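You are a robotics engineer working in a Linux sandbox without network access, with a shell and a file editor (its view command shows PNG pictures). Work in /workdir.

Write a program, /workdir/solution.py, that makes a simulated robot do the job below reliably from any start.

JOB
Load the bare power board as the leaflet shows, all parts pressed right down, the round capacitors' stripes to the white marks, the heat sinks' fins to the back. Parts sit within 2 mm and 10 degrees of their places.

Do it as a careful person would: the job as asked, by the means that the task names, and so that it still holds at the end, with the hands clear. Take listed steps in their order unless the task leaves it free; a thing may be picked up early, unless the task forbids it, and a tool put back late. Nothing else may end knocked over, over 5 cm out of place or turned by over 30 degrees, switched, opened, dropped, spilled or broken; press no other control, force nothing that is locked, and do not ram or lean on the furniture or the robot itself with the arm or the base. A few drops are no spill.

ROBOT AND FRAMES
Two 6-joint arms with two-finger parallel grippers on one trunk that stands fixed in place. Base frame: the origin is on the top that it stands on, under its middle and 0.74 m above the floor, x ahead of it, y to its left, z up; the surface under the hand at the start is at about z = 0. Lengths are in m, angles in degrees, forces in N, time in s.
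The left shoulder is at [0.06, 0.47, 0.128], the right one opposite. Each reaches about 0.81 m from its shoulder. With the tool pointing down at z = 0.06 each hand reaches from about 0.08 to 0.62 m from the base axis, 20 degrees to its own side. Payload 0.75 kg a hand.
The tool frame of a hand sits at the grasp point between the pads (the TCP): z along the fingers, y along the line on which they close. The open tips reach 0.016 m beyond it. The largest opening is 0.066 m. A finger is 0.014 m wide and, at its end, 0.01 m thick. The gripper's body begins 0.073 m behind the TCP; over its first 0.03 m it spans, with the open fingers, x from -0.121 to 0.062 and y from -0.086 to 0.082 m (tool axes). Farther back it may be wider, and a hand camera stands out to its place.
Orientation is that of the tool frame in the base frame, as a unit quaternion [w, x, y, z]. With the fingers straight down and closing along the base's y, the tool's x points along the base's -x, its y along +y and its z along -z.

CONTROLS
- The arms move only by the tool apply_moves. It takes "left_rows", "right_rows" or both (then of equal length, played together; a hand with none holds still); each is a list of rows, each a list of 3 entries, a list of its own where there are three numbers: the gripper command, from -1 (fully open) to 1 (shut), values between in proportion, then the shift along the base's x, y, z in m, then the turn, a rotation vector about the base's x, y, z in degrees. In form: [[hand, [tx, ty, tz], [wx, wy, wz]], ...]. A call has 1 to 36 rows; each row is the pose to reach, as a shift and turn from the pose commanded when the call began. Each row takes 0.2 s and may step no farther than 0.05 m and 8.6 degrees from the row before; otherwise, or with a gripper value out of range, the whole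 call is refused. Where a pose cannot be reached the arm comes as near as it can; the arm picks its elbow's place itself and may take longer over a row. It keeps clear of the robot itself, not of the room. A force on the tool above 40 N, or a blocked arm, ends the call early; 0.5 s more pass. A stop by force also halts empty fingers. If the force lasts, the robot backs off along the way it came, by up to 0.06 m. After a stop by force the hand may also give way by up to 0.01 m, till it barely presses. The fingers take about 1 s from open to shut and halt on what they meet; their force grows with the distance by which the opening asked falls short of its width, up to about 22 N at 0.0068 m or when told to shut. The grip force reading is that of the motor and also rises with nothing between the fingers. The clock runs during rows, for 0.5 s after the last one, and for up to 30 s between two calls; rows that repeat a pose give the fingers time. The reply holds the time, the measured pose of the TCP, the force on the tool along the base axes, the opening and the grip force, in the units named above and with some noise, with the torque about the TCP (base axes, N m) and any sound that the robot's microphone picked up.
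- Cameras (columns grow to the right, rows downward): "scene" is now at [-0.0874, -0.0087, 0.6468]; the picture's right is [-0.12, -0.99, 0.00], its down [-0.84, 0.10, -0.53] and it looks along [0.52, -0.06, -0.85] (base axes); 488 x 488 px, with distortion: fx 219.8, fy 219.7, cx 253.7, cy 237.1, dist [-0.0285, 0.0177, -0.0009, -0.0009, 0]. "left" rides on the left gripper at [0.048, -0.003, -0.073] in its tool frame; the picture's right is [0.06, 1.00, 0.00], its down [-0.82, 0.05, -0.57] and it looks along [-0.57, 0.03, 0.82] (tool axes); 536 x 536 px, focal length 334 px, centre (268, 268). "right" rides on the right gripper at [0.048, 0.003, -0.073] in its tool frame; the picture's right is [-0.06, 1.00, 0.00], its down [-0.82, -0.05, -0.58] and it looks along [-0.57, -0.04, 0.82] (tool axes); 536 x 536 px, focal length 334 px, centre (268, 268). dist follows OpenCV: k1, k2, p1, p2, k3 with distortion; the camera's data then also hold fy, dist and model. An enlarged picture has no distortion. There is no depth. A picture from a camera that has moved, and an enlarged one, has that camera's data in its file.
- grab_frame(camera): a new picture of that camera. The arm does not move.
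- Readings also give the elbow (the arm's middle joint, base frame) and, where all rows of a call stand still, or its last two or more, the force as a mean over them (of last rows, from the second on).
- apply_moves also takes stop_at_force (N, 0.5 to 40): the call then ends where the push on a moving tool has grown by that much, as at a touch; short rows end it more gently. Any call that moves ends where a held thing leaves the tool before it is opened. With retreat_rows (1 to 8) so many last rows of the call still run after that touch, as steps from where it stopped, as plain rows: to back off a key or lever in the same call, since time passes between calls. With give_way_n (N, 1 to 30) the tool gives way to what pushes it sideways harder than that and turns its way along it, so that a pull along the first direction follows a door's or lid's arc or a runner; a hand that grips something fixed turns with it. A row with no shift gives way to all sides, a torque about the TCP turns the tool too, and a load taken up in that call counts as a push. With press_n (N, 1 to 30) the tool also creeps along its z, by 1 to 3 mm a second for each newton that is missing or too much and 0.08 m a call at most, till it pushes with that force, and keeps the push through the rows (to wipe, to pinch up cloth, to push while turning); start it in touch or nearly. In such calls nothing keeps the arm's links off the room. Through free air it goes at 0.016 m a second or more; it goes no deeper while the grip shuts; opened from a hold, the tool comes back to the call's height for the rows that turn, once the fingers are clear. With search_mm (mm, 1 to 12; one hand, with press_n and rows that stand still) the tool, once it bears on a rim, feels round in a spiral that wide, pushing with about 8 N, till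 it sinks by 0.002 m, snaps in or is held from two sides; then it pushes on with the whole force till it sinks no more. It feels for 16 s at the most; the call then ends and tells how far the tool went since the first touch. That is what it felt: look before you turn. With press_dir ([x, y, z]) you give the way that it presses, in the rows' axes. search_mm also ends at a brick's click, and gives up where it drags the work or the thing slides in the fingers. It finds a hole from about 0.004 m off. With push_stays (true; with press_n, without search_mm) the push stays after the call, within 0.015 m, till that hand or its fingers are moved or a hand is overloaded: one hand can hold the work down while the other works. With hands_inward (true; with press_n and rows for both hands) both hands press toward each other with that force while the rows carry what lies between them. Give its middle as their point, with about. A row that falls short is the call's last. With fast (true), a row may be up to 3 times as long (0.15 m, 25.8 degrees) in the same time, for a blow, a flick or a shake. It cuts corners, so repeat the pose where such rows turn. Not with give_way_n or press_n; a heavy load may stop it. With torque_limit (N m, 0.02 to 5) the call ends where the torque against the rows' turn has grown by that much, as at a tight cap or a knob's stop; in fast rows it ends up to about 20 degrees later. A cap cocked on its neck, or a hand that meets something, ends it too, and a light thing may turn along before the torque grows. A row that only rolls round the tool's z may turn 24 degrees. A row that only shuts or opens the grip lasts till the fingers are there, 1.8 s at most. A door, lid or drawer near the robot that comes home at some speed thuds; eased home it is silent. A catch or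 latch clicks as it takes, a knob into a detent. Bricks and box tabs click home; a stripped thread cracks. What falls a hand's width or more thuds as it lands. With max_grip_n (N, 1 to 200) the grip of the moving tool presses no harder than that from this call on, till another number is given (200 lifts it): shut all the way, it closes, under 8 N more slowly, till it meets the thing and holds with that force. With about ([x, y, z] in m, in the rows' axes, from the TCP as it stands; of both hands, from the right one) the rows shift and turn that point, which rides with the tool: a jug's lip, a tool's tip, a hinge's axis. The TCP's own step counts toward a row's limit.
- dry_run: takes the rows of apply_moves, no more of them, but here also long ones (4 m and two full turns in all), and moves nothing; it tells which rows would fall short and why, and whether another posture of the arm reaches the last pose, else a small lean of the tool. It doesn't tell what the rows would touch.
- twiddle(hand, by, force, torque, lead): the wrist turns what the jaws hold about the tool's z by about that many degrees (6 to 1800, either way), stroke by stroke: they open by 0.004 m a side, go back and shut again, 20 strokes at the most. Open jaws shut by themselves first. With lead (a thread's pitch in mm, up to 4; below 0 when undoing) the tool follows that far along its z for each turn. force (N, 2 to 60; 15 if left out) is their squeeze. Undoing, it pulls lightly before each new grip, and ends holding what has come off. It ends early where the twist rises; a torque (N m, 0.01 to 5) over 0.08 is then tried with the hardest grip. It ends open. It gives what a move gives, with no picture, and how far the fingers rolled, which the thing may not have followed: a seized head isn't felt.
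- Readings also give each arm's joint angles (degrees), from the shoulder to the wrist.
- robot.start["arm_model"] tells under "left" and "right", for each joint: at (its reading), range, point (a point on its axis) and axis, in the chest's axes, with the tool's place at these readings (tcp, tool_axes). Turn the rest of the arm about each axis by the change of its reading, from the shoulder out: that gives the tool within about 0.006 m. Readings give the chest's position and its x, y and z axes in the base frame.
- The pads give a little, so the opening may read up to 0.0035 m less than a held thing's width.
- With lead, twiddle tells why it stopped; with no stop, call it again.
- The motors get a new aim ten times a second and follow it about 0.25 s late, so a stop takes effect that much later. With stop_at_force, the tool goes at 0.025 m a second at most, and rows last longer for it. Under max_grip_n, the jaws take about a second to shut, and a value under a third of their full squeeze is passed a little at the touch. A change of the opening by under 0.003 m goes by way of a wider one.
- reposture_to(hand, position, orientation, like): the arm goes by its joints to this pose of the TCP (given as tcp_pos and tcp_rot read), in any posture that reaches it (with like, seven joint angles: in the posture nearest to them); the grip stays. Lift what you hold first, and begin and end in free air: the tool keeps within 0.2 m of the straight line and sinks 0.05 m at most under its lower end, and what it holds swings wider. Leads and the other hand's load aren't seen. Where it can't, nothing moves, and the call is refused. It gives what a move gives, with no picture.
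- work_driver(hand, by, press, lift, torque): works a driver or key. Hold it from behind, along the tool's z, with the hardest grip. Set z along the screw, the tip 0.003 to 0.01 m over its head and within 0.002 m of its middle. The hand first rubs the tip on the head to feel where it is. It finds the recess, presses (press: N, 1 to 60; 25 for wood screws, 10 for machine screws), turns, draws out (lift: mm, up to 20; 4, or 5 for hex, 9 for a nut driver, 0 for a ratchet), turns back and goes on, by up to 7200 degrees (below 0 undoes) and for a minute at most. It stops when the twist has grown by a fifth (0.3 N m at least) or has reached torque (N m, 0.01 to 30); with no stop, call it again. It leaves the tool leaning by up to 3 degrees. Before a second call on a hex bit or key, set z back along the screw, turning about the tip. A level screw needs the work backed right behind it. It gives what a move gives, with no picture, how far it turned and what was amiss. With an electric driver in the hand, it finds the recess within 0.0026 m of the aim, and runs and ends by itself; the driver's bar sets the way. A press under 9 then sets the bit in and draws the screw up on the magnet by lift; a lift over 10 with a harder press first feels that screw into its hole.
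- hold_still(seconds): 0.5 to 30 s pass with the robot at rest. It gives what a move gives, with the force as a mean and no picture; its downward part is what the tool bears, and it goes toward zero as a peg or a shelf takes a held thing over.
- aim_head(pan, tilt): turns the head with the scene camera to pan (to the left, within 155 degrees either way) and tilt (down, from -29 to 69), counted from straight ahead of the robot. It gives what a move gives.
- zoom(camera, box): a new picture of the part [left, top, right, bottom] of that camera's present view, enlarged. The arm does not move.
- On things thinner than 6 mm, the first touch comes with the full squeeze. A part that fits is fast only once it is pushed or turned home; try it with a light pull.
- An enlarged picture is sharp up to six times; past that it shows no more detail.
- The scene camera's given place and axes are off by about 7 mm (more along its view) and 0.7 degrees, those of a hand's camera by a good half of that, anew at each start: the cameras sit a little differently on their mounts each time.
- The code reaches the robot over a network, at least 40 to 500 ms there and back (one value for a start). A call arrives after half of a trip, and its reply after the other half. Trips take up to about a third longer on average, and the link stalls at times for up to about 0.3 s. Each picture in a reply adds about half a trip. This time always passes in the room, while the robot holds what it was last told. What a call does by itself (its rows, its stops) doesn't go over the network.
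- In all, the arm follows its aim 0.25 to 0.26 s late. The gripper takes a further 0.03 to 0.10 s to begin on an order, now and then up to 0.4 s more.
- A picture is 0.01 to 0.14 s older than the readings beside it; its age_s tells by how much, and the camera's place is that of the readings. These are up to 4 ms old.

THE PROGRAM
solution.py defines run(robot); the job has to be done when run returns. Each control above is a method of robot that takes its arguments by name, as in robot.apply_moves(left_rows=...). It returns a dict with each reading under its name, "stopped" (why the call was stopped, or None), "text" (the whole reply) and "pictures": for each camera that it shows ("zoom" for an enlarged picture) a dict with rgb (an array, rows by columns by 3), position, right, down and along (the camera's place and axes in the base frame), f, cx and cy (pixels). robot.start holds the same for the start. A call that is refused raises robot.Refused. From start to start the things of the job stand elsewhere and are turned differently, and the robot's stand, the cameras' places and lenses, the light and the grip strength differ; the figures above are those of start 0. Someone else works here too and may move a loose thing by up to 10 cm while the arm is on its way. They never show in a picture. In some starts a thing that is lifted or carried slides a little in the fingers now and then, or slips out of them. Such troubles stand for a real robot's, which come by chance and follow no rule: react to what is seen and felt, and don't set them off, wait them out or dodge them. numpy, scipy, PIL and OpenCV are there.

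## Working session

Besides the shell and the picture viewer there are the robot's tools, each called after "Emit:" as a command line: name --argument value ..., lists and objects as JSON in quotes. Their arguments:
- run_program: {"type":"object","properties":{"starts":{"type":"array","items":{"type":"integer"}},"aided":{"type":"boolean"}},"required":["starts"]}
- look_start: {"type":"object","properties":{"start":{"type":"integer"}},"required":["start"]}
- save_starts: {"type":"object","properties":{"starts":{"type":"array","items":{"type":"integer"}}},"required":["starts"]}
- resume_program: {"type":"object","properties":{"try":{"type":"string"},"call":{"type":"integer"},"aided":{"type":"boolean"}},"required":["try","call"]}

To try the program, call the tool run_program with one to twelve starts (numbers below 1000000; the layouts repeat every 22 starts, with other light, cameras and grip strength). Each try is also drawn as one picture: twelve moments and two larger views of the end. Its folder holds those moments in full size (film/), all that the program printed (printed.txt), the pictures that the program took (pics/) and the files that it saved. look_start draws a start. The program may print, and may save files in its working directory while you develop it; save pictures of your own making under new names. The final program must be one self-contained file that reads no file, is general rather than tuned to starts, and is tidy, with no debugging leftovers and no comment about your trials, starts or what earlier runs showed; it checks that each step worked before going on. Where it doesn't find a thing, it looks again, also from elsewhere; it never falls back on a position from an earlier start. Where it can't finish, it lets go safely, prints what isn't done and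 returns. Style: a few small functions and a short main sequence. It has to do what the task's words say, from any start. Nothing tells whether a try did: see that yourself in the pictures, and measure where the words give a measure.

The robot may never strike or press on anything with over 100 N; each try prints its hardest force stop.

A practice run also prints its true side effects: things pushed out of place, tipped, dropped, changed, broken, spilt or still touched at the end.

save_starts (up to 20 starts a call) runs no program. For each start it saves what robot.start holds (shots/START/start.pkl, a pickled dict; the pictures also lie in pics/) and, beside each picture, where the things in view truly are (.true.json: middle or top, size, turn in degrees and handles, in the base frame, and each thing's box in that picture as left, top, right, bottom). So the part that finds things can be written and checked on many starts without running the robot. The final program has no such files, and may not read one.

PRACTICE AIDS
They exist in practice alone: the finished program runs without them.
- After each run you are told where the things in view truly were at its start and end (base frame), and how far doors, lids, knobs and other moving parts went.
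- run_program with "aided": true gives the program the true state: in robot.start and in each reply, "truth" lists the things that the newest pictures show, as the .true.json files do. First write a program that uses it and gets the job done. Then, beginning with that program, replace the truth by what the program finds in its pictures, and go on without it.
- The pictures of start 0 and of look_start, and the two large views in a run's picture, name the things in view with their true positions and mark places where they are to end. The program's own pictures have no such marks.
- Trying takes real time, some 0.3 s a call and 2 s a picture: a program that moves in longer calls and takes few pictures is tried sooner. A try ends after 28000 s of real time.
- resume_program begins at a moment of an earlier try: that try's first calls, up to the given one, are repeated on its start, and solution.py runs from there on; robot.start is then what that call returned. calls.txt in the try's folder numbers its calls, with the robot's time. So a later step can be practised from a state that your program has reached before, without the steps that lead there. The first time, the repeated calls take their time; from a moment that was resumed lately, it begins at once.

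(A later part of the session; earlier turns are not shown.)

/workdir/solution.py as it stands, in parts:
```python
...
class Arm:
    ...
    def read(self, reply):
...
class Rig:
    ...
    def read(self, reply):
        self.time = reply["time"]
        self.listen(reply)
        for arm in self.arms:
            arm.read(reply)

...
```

```bash
cd /workdir; python3 - <<'E'
import ast,re,collections
src=open('solution.py').read(); t=ast.parse(src)
words=collections.Counter(re.findall(r'[A-Za-z_]\w*',src))
for n in ast.walk(t):
    if isinstance(n,(ast.FunctionDef,ast.ClassDef)) and words[n.name]<2 and not n.name.startswith('__'): print('unused def',n.name)
    if isinstance(n,ast.FunctionDef):
        st={x.id for x in ast.walk(n) if isinstance(x,ast.Name) and isinstance(x.ctx,ast.Store)}|{a.arg for a in n.args.args}
        ld={x.id for x in ast.walk(n) if isinstance(x,ast.Name) and isinstance(x.ctx,ast.Load)}
        u=st-ld-{'_','self'}
        if u: print('unused in',n.name,u)
        if n.end_lineno-n.lineno>34: print('long',n.name,n.end_lineno-n.lineno)
    if isinstance(n,ast.Attribute) and isinstance(n.ctx,ast.Store) and words[n.attr]<2: print('unused attr',n.attr)
for n in t.body:
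    if isinstance(n,ast.Assign):
        for x in ast.walk(n):
            if isinstance(x,ast.Name) and isinstance(x.ctx,ast.Store) and words[x.id]<2: print('unused global',x.id)
    if isinstance(n,(ast.Import,ast.ImportFrom)):
        for a in n.names:
            if words[a.asname or a.name]<2: print('unused import',a.name)
print(max(map(len,src.split('\n'))), [i for i,l in enumerate(src.split('\n')) if len(l)>125])
print(re.findall(r'open\(|pickle|imread|truth|print\(.*',src))
E
sed -n 1,42p solution.py; cat src/70_seat.py
```

```text
unused in edges_from {'eye'}
126 [1049, 1188, 1597, 1866]
['print(T, view, reaches, stiffness):', 'print(view, centre, span, headings):', 'print(T, view, (8, 8, 6, 5, 4, 3, 2, 1.5, 1, 1), trust(36, 20))', 'print(rig.look(arm), np.array([340, y]), 220, np.arange(90) * 4 * DEG)', 'print(view, board[:2, 3], 44, heading_of(board) + np.arange(-9, 10, 3) * DEG)', 'print(known, view, (2.5, 2, 1.5, 1, 1), trust((0.1, 0.1, 0.3), (1, 1, 0.4)))', 'print(view, known[:2, 3], 110, heading_of(known) + np.arange(-15, 16, 3) * DEG), key=score_of)', 'print(f"{trouble}; trying again")', 'print(f"{trouble}; trying again")', 'print("nothing is loaded")', 'print("not done: " + ", ".join(slot.name for slot in to_do) if to_do else "all parts are seated")']
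"""Loads the bare power board as its leaflet shows.

The hand cameras are first calibrated on the board's print. Every part is then found by fitting
its shape to pictures, picked up, passed between the hands until it is held the right way up,
guided into its holes by sight, pressed home and checked. Lengths are in mm, angles in radians,
poses are 4x4 matrices. A part's frame has its origin in the middle of its seat, z up.
"""
from collections import namedtuple
from contextlib import suppress
from functools import cached_property, lru_cache
from itertools import permutations, product, takewhile

import cv2
import numpy as np
from scipy.optimize import least_squares
from scipy.spatial import ConvexHull, HalfspaceIntersection
from scipy.spatial.distance import cdist
from scipy.spatial.transform import Rotation

cv2.setNumThreads(1)
X, Y, Z = np.eye(3)
DEG = np.pi / 180
norm = np.linalg.norm


class Trouble(Exception):
    """A step did not work."""


class DeadEnd(Trouble):
    """There is no way on from here."""


class Lost(Trouble):
    """A part is not where it was thought to be."""

    def __init__(self, part, how):
        super().__init__(f"the {part.name} {how}")
        self.part = part


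# ---------------------------------------------------------------- geometry
# ---------------------------------------------------------------- seating a part

ENTRY = {"fuse": 6.0, "fuse cover": 9.0}


def check_board(rig, bench, arm, slot):
    """Refits the board's pose about a slot as this arm's camera sees it now."""
    view = rig.look(arm)
    view.screens += [part.solid for part in bench.seated + ([arm.carried] if arm.load else [])]
    known = board_pose(*bench.board[:2, 3], heading_of(bench.board))
    fit = fit_print(known, view, (2.5, 2, 1.5, 1, 1), trust((0.1, 0.1, 0.3), (1, 1, 0.4)))
    if fit.share < 0.6:
        fit = max(fit, search_print(view, known[:2, 3], 110, heading_of(known) + np.arange(-15, 16, 3) * DEG), key=score_of)
    note("print", fit.score, fit.share, inv(bench.board) @ fit.pose)
    if fit.score > 20 and fit.share > 0.5:
        bench.board = pose(spin(2, heading_of(fit.pose)), apply(fit.pose, slot[1:])) @ shift(-np.array(slot[1:]))


def off_seat(bench, slot, T):
    """For a part at this pose, how far its foot is beside its seat and how far above it at the most."""
    shape = SHAPES[slot.name]
    foot = np.array([X, -X, Y / 2, -Y / 2]) * shape.half * (0.8, slot.name != "fuse", 0)
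    offsets = min((apply(inv(bench.seat(slot)) @ T @ twin, foot) - foot for twin in twins(shape)), key=norm)
    if slot.name != "fuse" and T[2, 2] < 0.9:
        return NEVER, NEVER
    return norm(offsets[:, :2], axis=1).max(), offsets[:, 2].max()


def engaged(bench, slot, T):
    """Whether a part at this pose has entered its slot."""
    aside, above = off_seat(bench, slot, T)
    return aside < 4 and above < ENTRY.get(slot.name, PIN) - 2


def seating_pose(bench, arm, slot):
    """The handiest pose of the tool at which its load is seated."""
    costs = seating_costs(bench, arm, present_hold(arm), slot)[:, 0]
    if costs.min() >= NEVER:
        raise Trouble(f"the {slot.name} lies badly in the fingers")
    return bench.seat(slot) @ twins(arm.load.shape)[costs.argmin()] @ inv(arm.load.pose)


def line_up(rig, bench, arm, slot):
    """Brings the load over its slot and looks at both; gives the tool's pose at which it is seated."""
    goal = seating_pose(bench, arm, slot)
    for _ in range(2):
        bring(rig, arm, arm.solve(shift(48 * Z) @ goal), bench.no_go)
        check_board(rig, bench, arm, slot)
        inspect(rig, arm, all_ways=True)
        planned, goal = goal, seating_pose(bench, arm, slot)
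        if norm(rotvec(goal @ inv(planned))) < 20 * DEG and norm((goal - planned)[:3, 3]) < 15:
            return goal
    raise Trouble(f"the {slot.name} could not be lined up")


def firm_pushes(bench, slot, T):
    """Forces for a part that has entered; the fuse is also worked lengthwise, off the stops at its ends."""
    inward = bench.board[:3, 0] * np.sign((bench.seat(slot) - T)[:3, 3] @ bench.board[:3, 0])
    return [side * inward - 13 * Z for side in ((0, 4, -4, 8, -8) if slot.name == "fuse" else (0, 0))]


def go_in(rig, bench, arm, slot, goal):
    """Lowers the load, pushes it in and feels round if it stands on something; tells whether it has entered."""
    def height():
        return off_seat(bench, slot, arm.carried.pose)[1]

    def short(level):
        return rig.latched <= latched if slot.name in LATCHING else height() > level

    def work(forces):
        for force in forces:
            if short(1) and (force[2] > -10 or height() < entry - 1.6):
                rig.push(arm, force)
                note("pushed", arm, slot, bench)

    entry, latched = ENTRY.get(slot.name, PIN), rig.latched
    rig.step(arm, shift((entry + 5) * Z) @ goal)
    rig.settle(arm, shift((entry + 1.5) * Z) @ goal, (0.7, 0.7, 1.5), 5)
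    note("above", arm, slot, bench)
    rig.step(arm, shift((entry - 3) * Z) @ goal)
    note("down", arm, slot, bench)
    work([-4 * Z, -9 * Z, *firm_pushes(bench, slot, arm.carried.pose)])
    if short(2.2):
        rig.feel_round(arm)
        note("felt", arm, slot, bench)
        work(firm_pushes(bench, slot, arm.carried.pose))
    if rig.latched > latched:
        return True
    with suppress(DeadEnd):
        inspect(rig, arm)
    note("seen", arm, slot, bench)
    return engaged(bench, slot, arm.carried.pose)


def insert(rig, bench, arm, slot):
    for _ in range(3):
        if go_in(rig, bench, arm, slot, line_up(rig, bench, arm, slot)):
            bench.filled.append(slot)
            return let_go(rig, arm, 2.5, -4 * Z)
        rig.step(arm, shift(40 * Z) @ arm.tool())
    raise DeadEnd(f"the {slot.name} does not go in")


def pressing_holds():
    """Poses of the shut hand, upright or leaning, with its tips across a part and their lowest point at the origin."""
    leans, tip = np.arange(-24, 25, 12) * DEG, finger_corners([(0, -7, 7, -10, 10)], 1, 0)
    turns = [spin(2, a) @ spin(0, b) @ spin(1, c) @ DOWNWARD for a, b, c in product((-np.pi / 2, np.pi / 2), leans, leans)]
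    poses = [pose(R) @ shift(-tip[tip @ R[2] < (tip @ R[2]).min() + 0.1].mean(0)) for R in turns]
    return Holds(np.array(poses), *np.zeros((3, len(poses))))


def press_home(rig, bench, slot, force):
    """Presses on the top of a part with shut fingers; gives how far it stands proud as they feel it."""
    def top():
        return bench.seat(slot) @ shift((SHAPES[slot.name].middle + SHAPES[slot.name].half) * Z)

    holds, over = pressing_holds(), shift(3 * Z) @ top()
    costs = np.array([placing_costs(arm, holds, over, bench.solids(), 0, 40) + effort(arm, arm.solve(over @ holds.poses)) / 2
                      for arm in rig.arms])
    which, k = divmod(costs.argmin(), len(holds))
    arm = rig.arms[which]
    arm.opening = 0
    bring(rig, arm, arm.solve(shift(40 * Z) @ top() @ holds.poses[k]), bench.no_go)
    check_board(rig, bench, arm, slot)
    goal = top() @ holds.poses[k]
    rig.settle(arm, shift(5 * Z) @ goal, (1.2, 1.2, 3), 3)
    rig.step(arm, goal)
    for share in (0.6, 1, 1):
        if arm.miss(goal)[2] > -2:
            rig.push(arm, -share * force * Z)
            note("top press", arm.name, arm.miss(goal), arm.force, goal[2, :2] * 57)
    proud = arm.miss(goal)[2]
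    rig.step(arm, shift(STANDOFF * Z) @ arm.tool())
    rig.grip(arm, WIDEST)
    return proud


def plainly_in(rig, bench, slot):
    """Whether one look from the nearest hand shows the part in its slot and the right way round."""
    part = Part(slot.name, bench.seat(slot))
    arm = min(rig.arms, key=lambda arm: norm(arm.tool()[:3, 3] - part.middle))
    view = rig.look(arm, part.middle, 2 * part.shape.radius + 30)
    view.screens += [other.solid for other in bench.seated if norm(other.middle - part.middle) > 5]
    starts = [shift(height * Z) @ part.pose for height in (0, 1.5, 3, 4.5)]
    fit = best_fit(part.shape, starts, [view], stiffness=trust((2, 2, 2), (0.3, 0.3, 1.5)))
    note("seated", part, fit, [view])
    return convincing(fit) and engaged(bench, slot, fit.pose) and abs(stripe_angle(part.shape, fit.pose, view)) < 40 * DEG


def measured_in(rig, bench, slot, most):
    """Whether two looks show the part in its slot, at most so proud; if not, it counts as loose again."""
    part = Part(slot.name, bench.seat(slot))
    bench.filled.remove(slot)
    bench.loose.append(part)
    found = examine(rig, bench, part)
    aside, above = off_seat(bench, slot, part.pose)
    note("off seat", aside, above)
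    if not found or aside > 3.5 or above > most:
        return False
    bench.loose.remove(part)
    bench.filled.append(slot)
    return True


def check_in_place(rig, bench, slot):
    if not plainly_in(rig, bench, slot) and not measured_in(rig, bench, slot, ENTRY.get(slot.name, PIN) - 1.5):
        raise Trouble(f"the {slot.name} has not stayed in its place")


def unlatched(rig, bench):
    """How many of the parts on the board have yet to be heard to latch."""
    return sum(slot.name in LATCHING for slot in bench.filled) - rig.latched


def confirm(rig, bench, slot):
    """Presses a part right down in its slot and makes sure of it by sound or touch, or else by sight."""
    check_in_place(rig, bench, slot)
    for force in (16, 24):
        proud = press_home(rig, bench, slot, force)
        check_in_place(rig, bench, slot)
        if unlatched(rig, bench) <= 0 if slot.name in LATCHING else -2 < proud < 1:
            return
    if not measured_in(rig, bench, slot, 1.5):
        raise Trouble(f"the {slot.name} does not go right down")
```

Emit:
run_program --starts '[198,199,202,205,211,200]'

```text
start 198: the program ran to its end; ended at 2162 s after 2131 calls; force stops 0; side effects: none; picture: runs/035_start198/film.png
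truly, at the start (base frame, m): bare power board middle [0.35, -0.085, 0.026], turned -90.0 degrees; main transformer middle [0.278, 0.377, 0.02], turned 163.0 degrees; standby transformer middle [0.53, -0.374, 0.012], turned -120.0 degrees; output capacitor middle [0.35, -0.3, 0.025], turned -90.0 degrees; output capacitor middle [0.319, -0.56, 0.008], turned -6.0 degrees; output capacitor middle [0.35, 0.215, 0.025], turned -90.0 degrees; line choke middle [0.499, 0.4, 0.009], turned 140.0 degrees; ring choke middle [0.13, -0.312, 0.012], turned -128.0 degrees; mains capacitor middle [0.499, -0.306, 0.013], turned 78.0 degrees; mains capacitor middle [0.216, -0.301, 0.017], turned -74.0 degrees; relay middle [0.168, -0.342, 0.011], turned 64.0 degrees; bridge rectifier middle [0.322, 0.347, 0.01], turned 91.0 degrees; output header middle [0.429, -0.548, 0.005], turned -160.0 degrees; heat sink middle [0.523, 0.245, 0.017], turned 97.0 degrees; heat sink middle [0.182, -0.422, 0.012], turned -72.0 degrees; reservoir capacitor middle [0.207, 0.077, 0.02], turned 23.0 degrees
truly, at the end (base frame, m): bare power board middle [0.349, -0.087, 0.026], turned -90.0 degrees; standby transformer middle [0.53, -0.374, 0.012], turned -120.0 degrees; output capacitor middle [0.35, -0.3, 0.025], turned -90.0 degrees; output capacitor middle [0.319, -0.56, 0.008], turned -6.0 degrees; output capacitor middle [0.35, 0.215, 0.025], turned -90.0 degrees; line choke middle [0.499, 0.4, 0.009], turned 140.0 degrees; ring choke middle [0.13, -0.312, 0.012], turned -128.0 degrees; mains capacitor middle [0.499, -0.306, 0.013], turned 78.0 degrees; mains capacitor middle [0.216, -0.301, 0.017], turned -74.0 degrees; relay middle [0.168, -0.342, 0.011], turned 64.0 degrees; bridge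 rectifier middle [0.322, 0.347, 0.01], turned 91.0 degrees; output header middle [0.429, -0.548, 0.005], turned -160.0 degrees; heat sink middle [0.523, 0.245, 0.017], turned 97.0 degrees; heat sink middle [0.182, -0.422, 0.012], turned -72.0 degrees; reservoir capacitor middle [0.207, 0.077, 0.02], turned 23.0 degrees; reservoir capacitor middle [0.167, 0.264, 0.012], turned 160.0 degrees
the fuse has not stayed in its place; trying again
the fingers missed the fuse; trying again
no fuse cover was found; trying again
no fuse cover was found; trying again
no fuse cover was found; trying again
no fuse cover was found; trying again
no fuse cover was found; trying again
no fuse cover was found; trying again
no fuse cover was found; trying again
no fuse cover was found; trying again
no fuse cover was found; trying again
not done: fuse cover, output header, mains header, bridge rectifier, relay, mains capacitor, mains capacitor, ring choke, line choke, output capacitor, output capacitor, output capacitor, standby transformer, main transformer, heat sink, heat sink, reservoir capacitor, reservoir capacitor

start 199: the program ran to its end; ended at 2236 s after 1086 calls; force stops 0; side effects: none; picture: runs/035_start199/film.png
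truly, at the start (base frame, m): bare power board middle [0.35, 0.015, 0.026], turned -90.0 degrees; main transformer middle [0.419, 0.492, 0.017], turned 109.0 degrees; standby transformer middle [0.136, -0.15, 0.012], turned 32.0 degrees; output capacitor middle [0.35, -0.2, 0.025], turned -90.0 degrees; output capacitor middle [0.346, -0.467, 0.008], turned 158.0 degrees; output capacitor middle [0.35, 0.315, 0.025], turned -90.0 degrees; line choke middle [0.541, 0.398, 0.009], turned -95.0 degrees; ring choke middle [0.48, -0.417, 0.017], turned -132.0 degrees; mains capacitor middle [0.497, -0.253, 0.013], turned -163.0 degrees; mains capacitor middle [0.206, -0.234, 0.013], turned 135.0 degrees; relay middle [0.153, -0.028, 0.011], turned -135.0 degrees; bridge rectifier middle [0.492, 0.138, 0.01], turned -50.0 degrees; mains header middle [0.168, 0.253, 0.008], turned 29.0 degrees; heat sink middle [0.54, 0.343, 0.008], turned -35.0 degrees; heat sink middle [0.168, -0.367, 0.012], turned -60.0 degrees; reservoir capacitor middle [0.255, 0.23, 0.03], turned -90.0 degrees
truly, at the end (base frame, m): bare power board middle [0.347, 0.017, 0.026], turned -90.0 degrees; main transformer middle [0.363, 0.009, 0.05], turned 90.0 degrees; standby transformer middle [0.277, -0.03, 0.045], turned -91.0 degrees; output capacitor middle [0.316, -0.085, 0.047], turned -90.0 degrees; output capacitor middle [0.363, -0.045, 0.047], turned -90.0 degrees; output capacitor middle [0.363, -0.085, 0.047], turned -90.0 degrees; line choke middle [0.317, 0.113, 0.047], turned 90.0 degrees; ring choke middle [0.317, -0.037, 0.048], turned 89.0 degrees; mains capacitor middle [0.317, 0.063, 0.044], turned 91.0 degrees; mains capacitor middle [0.278, 0.017, 0.044], turned 90.0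 degrees; relay middle [0.317, 0.013, 0.043], turned -90.0 degrees; bridge rectifier middle [0.411, 0.114, 0.044], turned -92.0 degrees; mains header middle [0.278, 0.121, 0.041], turned 90.0 degrees; output header middle [0.277, -0.083, 0.041], turned -90.0 degrees; heat sink middle [0.413, -0.023, 0.05], turned -90.0 degrees; heat sink middle [0.413, 0.052, 0.05], turned -90.0 degrees
the ring choke does not go in; trying again
the heat sink lies badly in the fingers; trying again
all parts are seated

start 202: the program ran to its end; ended at 2468 s after 1194 calls; force stops 0; side effects: none; picture: runs/035_start202/film.png
truly, at the start (base frame, m): bare power board middle [0.35, 0.115, 0.026], turned -90.0 degrees; main transformer middle [0.409, 0.573, 0.02], turned -104.0 degrees; standby transformer middle [0.292, -0.358, 0.012], turned -155.0 degrees; output capacitor middle [0.35, -0.1, 0.025], turned -90.0 degrees; output capacitor middle [0.359, -0.36, 0.008], turned -17.0 degrees; output capacitor middle [0.35, 0.415, 0.025], turned -90.0 degrees; line choke middle [0.498, 0.12, 0.016], turned 49.0 degrees; ring choke middle [0.196, -0.314, 0.014], turned 37.0 degrees; mains capacitor middle [0.517, -0.149, 0.015], turned -179.0 degrees; mains capacitor middle [0.255, -0.1, 0.022], turned -90.0 degrees; relay middle [0.126, -0.094, 0.011], turned -179.0 degrees; bridge rectifier middle [0.382, 0.598, 0.003], turned 105.0 degrees; mains header middle [0.345, 0.553, 0.012], turned -144.0 degrees; output header middle [0.334, -0.322, 0.012], turned -175.0 degrees; heat sink middle [0.5, 0.454, 0.022], turned 23.0 degrees; heat sink middle [0.192, -0.246, 0.021], turned 168.0 degrees
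truly, at the end (base frame, m): bare power board middle [0.348, 0.114, 0.026], turned -90.0 degrees; main transformer middle [0.364, 0.107, 0.05], turned 90.0 degrees; standby transformer middle [0.279, 0.068, 0.045], turned -90.0 degrees; output capacitor middle [0.365, 0.013, 0.047], turned -90.0 degrees; output capacitor middle [0.318, 0.013, 0.047], turned -90.0 degrees; output capacitor middle [0.365, 0.053, 0.047], turned -94.0 degrees; line choke middle [0.317, 0.211, 0.047], turned 90.0 degrees; ring choke middle [0.318, 0.061, 0.048], turned 90.0 degrees; mains capacitor middle [0.318, 0.161, 0.044], turned 90.0 degrees; mains capacitor middle [0.279, 0.115, 0.044], turned -90.0 degrees; relay middle [0.318, 0.111, 0.043], turned -90.0 degrees; bridge rectifier middle [0.412, 0.213, 0.044], turned 92.0 degrees; output header middle [0.279, 0.014, 0.041], turned 91.0 degrees; heat sink middle [0.414, 0.075, 0.05], turned -90.0 degrees; heat sink middle [0.414, 0.15, 0.05], turned -89.0 degrees; reservoir capacitor middle [0.365, 0.212, 0.052], turned -90.0 degrees
the mains capacitor lies badly in the fingers; trying again
the fingers did not get round the line choke; trying again
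the fingers did not get round the line choke; trying again
the fingers did not get round the line choke; trying again
the standby transformer is not seen from the other hand; trying again
all parts are seated

start 205: the program ran to its end; ended at 2387 s after 1035 calls; force stops 0; side effects: none; picture: runs/035_start205/film.png
truly, at the start (base frame, m): bare power board middle [0.335, 0.124, 0.026], turned 80.0 degrees; main transformer middle [0.4, 0.579, 0.02], turned -124.0 degrees; standby transformer middle [0.547, -0.297, 0.012], turned -174.0 degrees; output capacitor middle [0.35, -0.1, 0.025], turned -90.0 degrees; output capacitor middle [0.341, -0.392, 0.008], turned 43.0 degrees; output capacitor middle [0.35, 0.415, 0.025], turned -90.0 degrees; line choke middle [0.217, 0.504, 0.02], turned 89.0 degrees; ring choke middle [0.155, -0.106, 0.007], turned -114.0 degrees; mains capacitor middle [0.486, -0.062, 0.013], turned 106.0 degrees; mains capacitor middle [0.255, -0.1, 0.022], turned -90.0 degrees; relay middle [0.491, -0.19, 0.015], turned 147.0 degrees; mains header middle [0.116, 0.245, 0.005], turned -111.0 degrees; output header middle [0.461, -0.366, 0.005], turned 102.0 degrees; heat sink middle [0.51, 0.442, 0.021], turned 179.0 degrees; reservoir capacitor middle [0.161, 0.356, 0.012], turned 102.0 degrees; reservoir capacitor middle [0.218, 0.593, 0.012], turned -30.0 degrees
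truly, at the end (base frame, m): bare power board middle [0.335, 0.124, 0.026], turned 80.0 degrees; main transformer middle [0.319, 0.135, 0.05], turned 80.0 degrees; standby transformer middle [0.41, 0.159, 0.045], turned 80.0 degrees; output capacitor middle [0.382, 0.219, 0.047], turned 78.0 degrees; output capacitor middle [0.328, 0.188, 0.047], turned 80.0 degrees; output capacitor middle [0.335, 0.228, 0.047], turned 80.0 degrees; line choke middle [0.348, 0.024, 0.047], turned 80.0 degrees; ring choke middle [0.373, 0.172, 0.048], turned 80.0 degrees; mains capacitor middle [0.356, 0.074, 0.044], turned -100.0 degrees; mains capacitor middle [0.402, 0.112, 0.044], turned -100.0 degrees; relay middle [0.365, 0.123, 0.043], turned 80.0 degrees; bridge rectifier middle [0.255, 0.038, 0.044], turned 80.0 degrees; mains header middle [0.385, 0.009, 0.041], turned -100.0 degrees; output header middle [0.419, 0.211, 0.041], turned -100.0 degrees; heat sink middle [0.263, 0.101, 0.05], turned 80.0 degrees; heat sink middle [0.276, 0.175, 0.05], turned 80.0 degrees
the reservoir capacitor has slid in the fingers; trying again
the reservoir capacitor is not seen from the other hand; trying again
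a step is out of the right arm's reach; trying again
all parts are seated

start 211: the program ran to its end; ended at 2096 s after 1170 calls; force stops 0; side effects: none; picture: runs/035_start211/film.png
truly, at the start (base frame, m): bare power board middle [0.3, 0.065, 0.026], turned -90.0 degrees; main transformer middle [0.442, 0.351, 0.026], turned 175.0 degrees; standby transformer middle [0.373, -0.401, 0.012], turned -48.0 degrees; output capacitor middle [0.3, -0.15, 0.025], turned -90.0 degrees; output capacitor middle [0.258, -0.405, 0.015], turned 132.0 degrees; output capacitor middle [0.3, 0.365, 0.025], turned -90.0 degrees; ring choke middle [0.269, -0.09, 0.02], turned -1.0 degrees; mains capacitor middle [0.355, -0.09, 0.015], turned 3.0 degrees; mains capacitor middle [0.108, -0.124, 0.006], turned 112.0 degrees; relay middle [0.205, -0.094, 0.018], turned 24.0 degrees; mains header middle [0.077, 0.273, 0.005], turned -175.0 degrees; output header middle [0.179, -0.407, 0.005], turned -159.0 degrees; heat sink middle [0.473, 0.427, 0.008], turned -89.0 degrees; heat sink middle [0.114, -0.24, 0.012], turned 150.0 degrees; reservoir capacitor middle [0.124, 0.278, 0.012], turned 91.0 degrees; reservoir capacitor middle [0.278, 0.543, 0.02], turned 179.0 degrees
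truly, at the end (base frame, m): bare power board middle [0.299, 0.068, 0.026], turned -90.0 degrees; main transformer middle [0.316, 0.06, 0.05], turned 90.0 degrees; standby transformer middle [0.229, 0.021, 0.045], turned -90.0 degrees; output capacitor middle [0.268, -0.034, 0.047], turned -90.0 degrees; output capacitor middle [0.316, 0.006, 0.047], turned -91.0 degrees; output capacitor middle [0.315, -0.035, 0.047], turned -91.0 degrees; line choke middle [0.269, 0.164, 0.047], turned -91.0 degrees; ring choke middle [0.269, 0.014, 0.048], turned -90.0 degrees; mains capacitor middle [0.23, 0.068, 0.044], turned -91.0 degrees; mains capacitor middle [0.269, 0.114, 0.044], turned 89.0 degrees; relay middle [0.269, 0.064, 0.043], turned 90.0 degrees; bridge rectifier middle [0.364, 0.166, 0.044], turned 89.0 degrees; mains header middle [0.23, 0.172, 0.041], turned -90.0 degrees; output header middle [0.229, -0.032, 0.041], turned 90.0 degrees; heat sink middle [0.365, 0.027, 0.05], turned -90.0 degrees; heat sink middle [0.365, 0.102, 0.05], turned -90.0 degrees
the fingers did not get round the heat sink; trying again
the reservoir capacitor is not seen from the other hand; trying again
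the reservoir capacitor has slid in the fingers; trying again
the fingers did not get round the reservoir capacitor; trying again
all parts are seated

start 200: the program ran to its end; ended at 2245 s after 1093 calls; force stops 0; side effects: none; picture: runs/035_start200/film.png
truly, at the start (base frame, m): bare power board middle [0.35, 0.015, 0.026], turned -90.0 degrees; main transformer middle [0.37, 0.48, 0.021], turned -74.0 degrees; standby transformer middle [0.547, -0.36, 0.012], turned -9.0 degrees; output capacitor middle [0.35, -0.2, 0.025], turned -90.0 degrees; output capacitor middle [0.391, -0.432, 0.015], turned -66.0 degrees; output capacitor middle [0.35, 0.315, 0.025], turned -90.0 degrees; line choke middle [0.348, 0.177, 0.016], turned -172.0 degrees; ring choke middle [0.262, -0.46, 0.007], turned -78.0 degrees; mains capacitor middle [0.445, -0.2, 0.022], turned -90.0 degrees; mains capacitor middle [0.153, -0.217, 0.006], turned 74.0 degrees; relay middle [0.418, -0.423, 0.015], turned -110.0 degrees; bridge rectifier middle [0.499, 0.221, 0.01], turned -173.0 degrees; mains header middle [0.481, 0.159, 0.012], turned -29.0 degrees; output header middle [0.528, -0.254, 0.005], turned -167.0 degrees; heat sink middle [0.521, 0.316, 0.013], turned -144.0 degrees; heat sink middle [0.239, -0.325, 0.031], turned 18.0 degrees
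truly, at the end (base frame, m): bare power board middle [0.347, 0.018, 0.026], turned -91.0 degrees; main transformer middle [0.364, 0.011, 0.05], turned 89.0 degrees; standby transformer middle [0.277, -0.028, 0.045], turned -90.0 degrees; output capacitor middle [0.363, -0.044, 0.047], turned -91.0 degrees; output capacitor middle [0.316, -0.083, 0.047], turned -90.0 degrees; output capacitor middle [0.363, -0.084, 0.047], turned -91.0 degrees; line choke middle [0.318, 0.115, 0.047], turned 90.0 degrees; ring choke middle [0.316, -0.036, 0.048], turned 90.0 degrees; mains capacitor middle [0.318, 0.064, 0.044], turned -91.0 degrees; mains capacitor middle [0.278, 0.019, 0.044], turned 89.0 degrees; relay middle [0.317, 0.015, 0.043], turned -91.0 degrees; bridge rectifier middle [0.412, 0.116, 0.044], turned -89.0 degrees; mains header middle [0.279, 0.123, 0.041], turned -90.0 degrees; output header middle [0.277, -0.081, 0.041], turned 90.0 degrees; heat sink middle [0.413, -0.022, 0.05], turned -91.0 degrees; heat sink middle [0.414, 0.053, 0.05], turned -90.0 degrees
the fingers did not get round the mains capacitor; trying again
all parts are seated
```

```bash
cd /workdir; cmp solution.py dev/clean_035.py && echo same; ls runs/035_start198/pics | wc -l; grep -n 'cover' runs/033_start176/log.txt | grep 'first\|examine' | cut -c1-140; grep -n 'def spot_fit' -A32 src/20_vision.py; grep -n 'def locate' -A22 src/20_vision.py;  grep -n 'def convincing' -A4 src/20_vision.py; cd dev; python3 show.py 330 6 033s176:198-200:first,examine 033s176:343-345:first,examine 033s176:568-572:first,examine,again 033s176:575:first 033s176:678-682:first,examine,again
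```

```text
same
2944
108:198 575 first fuse cover 35 0.56 at (535.2 246.8 18.7) moved (0.6 -4.4 -2.4) (-59.6 -24.8 -20.7)
109:200 582 examine fuse cover 9 0.41 at (540.6 248.6 15.0) moved (5.4 1.9 -3.7) (137.4 48.7 29.6)
150:343 758 first fuse cover 59 0.69 at (535.6 250.5 23.4) moved (0.5 -3.4 2.2) (41.5 12.7 6.8)
151:345 764 examine fuse cover -24 0.38 at (538.2 247.7 12.4) moved (2.6 -2.8 -11.0) (-164.6 -48.6 -26.7)
223:568 1053 first fuse cover 53 0.65 at (537.7 249.0 13.5) moved (1.3 -3.1 1.8) (-85.9 -29.5 -5.1)
224:570 1059 examine fuse cover 73 0.60 at (536.4 251.5 18.2) moved (-1.2 2.4 4.7) (-2.2 -0.7 -0.1)
229:575 1077 first fuse cover -16 0.46 at (534.6 247.2 16.3) moved (-1.9 -4.3 -1.9) (-61.5 62.1 146.9)
271:678 1221 first fuse cover 61 0.71 at (537.7 246.3 6.8) moved (0.1 -3.7 -2.7) (-30.2 96.3 -0.0)
272:680 1228 examine fuse cover 116 0.72 at (537.7 246.1 6.9) moved (0.1 -0.2 0.2) (2.0 0.1 -0.0)
340:def spot_fit(shape, views, place, slack, count, starts=()):
341-    """The best of so many tries at fitting a shape near a place."""
342-    rough = guesses(shape, views[-1], place, slack, count)
343-    flat = distinct(shape, [(-k, laid_flat(shape, T)) for k, T in enumerate(rough)], count // 2, 8 * DEG, 2)
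344-    return best_fit(shape, [*starts, *rough, *flat], views)
345-
346-
347-def locate(shape, views, place, slack, starts=()):
348-    """The pose of a shape that lies near a place, whichever way up it is."""
349-    return by_stripe(shape, best_way_round(shape, spot_fit(shape, views, place, slack, 12, starts), views), views)
350-
351-
352-def promising(shape, poses, moves, view, count):
353-    """Of all the poses shifted by all the moves, those whose edges lie best on the picture's."""
354-    scored = []
355-    for T in poses:
356-        points, tangents, weights = shown_edges(shape, T, view)
357-        if len(points):
358-            lines, normals, ways = probe(view, apply(T, points), tangents @ T[:3, :3].T, 9, 60)
359-            profiles = cv2.dilate(support(view.contrast(lines, normals[:, None])), np.ones((1, 5)))
360-            crossings = (ways @ moves.T / 0.15 + 60).round().astype(int).clip(0, 120)
361-            scores = weights @ (np.take_along_axis(profiles, crossings, 1) - 0.45)
362-            scored += [(scores[k], shift(moves[k]) @ T) for k in np.argsort(-scores)[:15]]
363-    return distinct(shape, scored, count, 5 * DEG, 1.5)
364-
365-
366-def follow_up(shape, T, view, turns, plane, stiffness):
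367-    """The fit of a shape that is still at a pose, or was turned and then shifted a little in a plane."""
368-    moves = np.array(list(product(np.arange(-6, 6.1, 0.6), repeat=2))) @ plane
369-    stayed = best_fit(shape, [T], [view], stiffness=stiffness)
370-    starts = promising(shape, [turned @ T for turned in turns], moves, view, 5)
371-    moved = best_fit(shape, [T, *starts], [view], reaches=(1.5, 1.2, 1, 0.8, 0.6, 0.5), stiffness=stiffness)
372-    nearer = apply(moved.pose - T, shape.middle) @ unit(view.eye - T[:3, 3])
347:def locate(shape, views, place, slack, starts=()):
348-    """The pose of a shape that lies near a place, whichever way up it is."""
349-    return by_stripe(shape, best_way_round(shape, spot_fit(shape, views, place, slack, 12, starts), views), views)
350-
351-
352-def promising(shape, poses, moves, view, count):
353-    """Of all the poses shifted by all the moves, those whose edges lie best on the picture's."""
354-    scored = []
355-    for T in poses:
356-        points, tangents, weights = shown_edges(shape, T, view)
357-        if len(points):
358-            lines, normals, ways = probe(view, apply(T, points), tangents @ T[:3, :3].T, 9, 60)
359-            profiles = cv2.dilate(support(view.contrast(lines, normals[:, None])), np.ones((1, 5)))
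360-            crossings = (ways @ moves.T / 0.15 + 60).round().astype(int).clip(0, 120)
361-            scores = weights @ (np.take_along_axis(profiles, crossings, 1) - 0.45)
362-            scored += [(scores[k], shift(moves[k]) @ T) for k in np.argsort(-scores)[:15]]
363-    return distinct(shape, scored, count, 5 * DEG, 1.5)
364-
365-
366-def follow_up(shape, T, view, turns, plane, stiffness):
367-    """The fit of a shape that is still at a pose, or was turned and then shifted a little in a plane."""
368-    moves = np.array(list(product(np.arange(-6, 6.1, 0.6), repeat=2))) @ plane
369-    stayed = best_fit(shape, [T], [view], stiffness=stiffness)
314:def convincing(fit):
315-    return fit.score > 8 and fit.share + min(fit.score, 80) / 1000 > 0.555
316-
317-
318-def unless_beaten(fit, other):
```

View /tmp/m.png

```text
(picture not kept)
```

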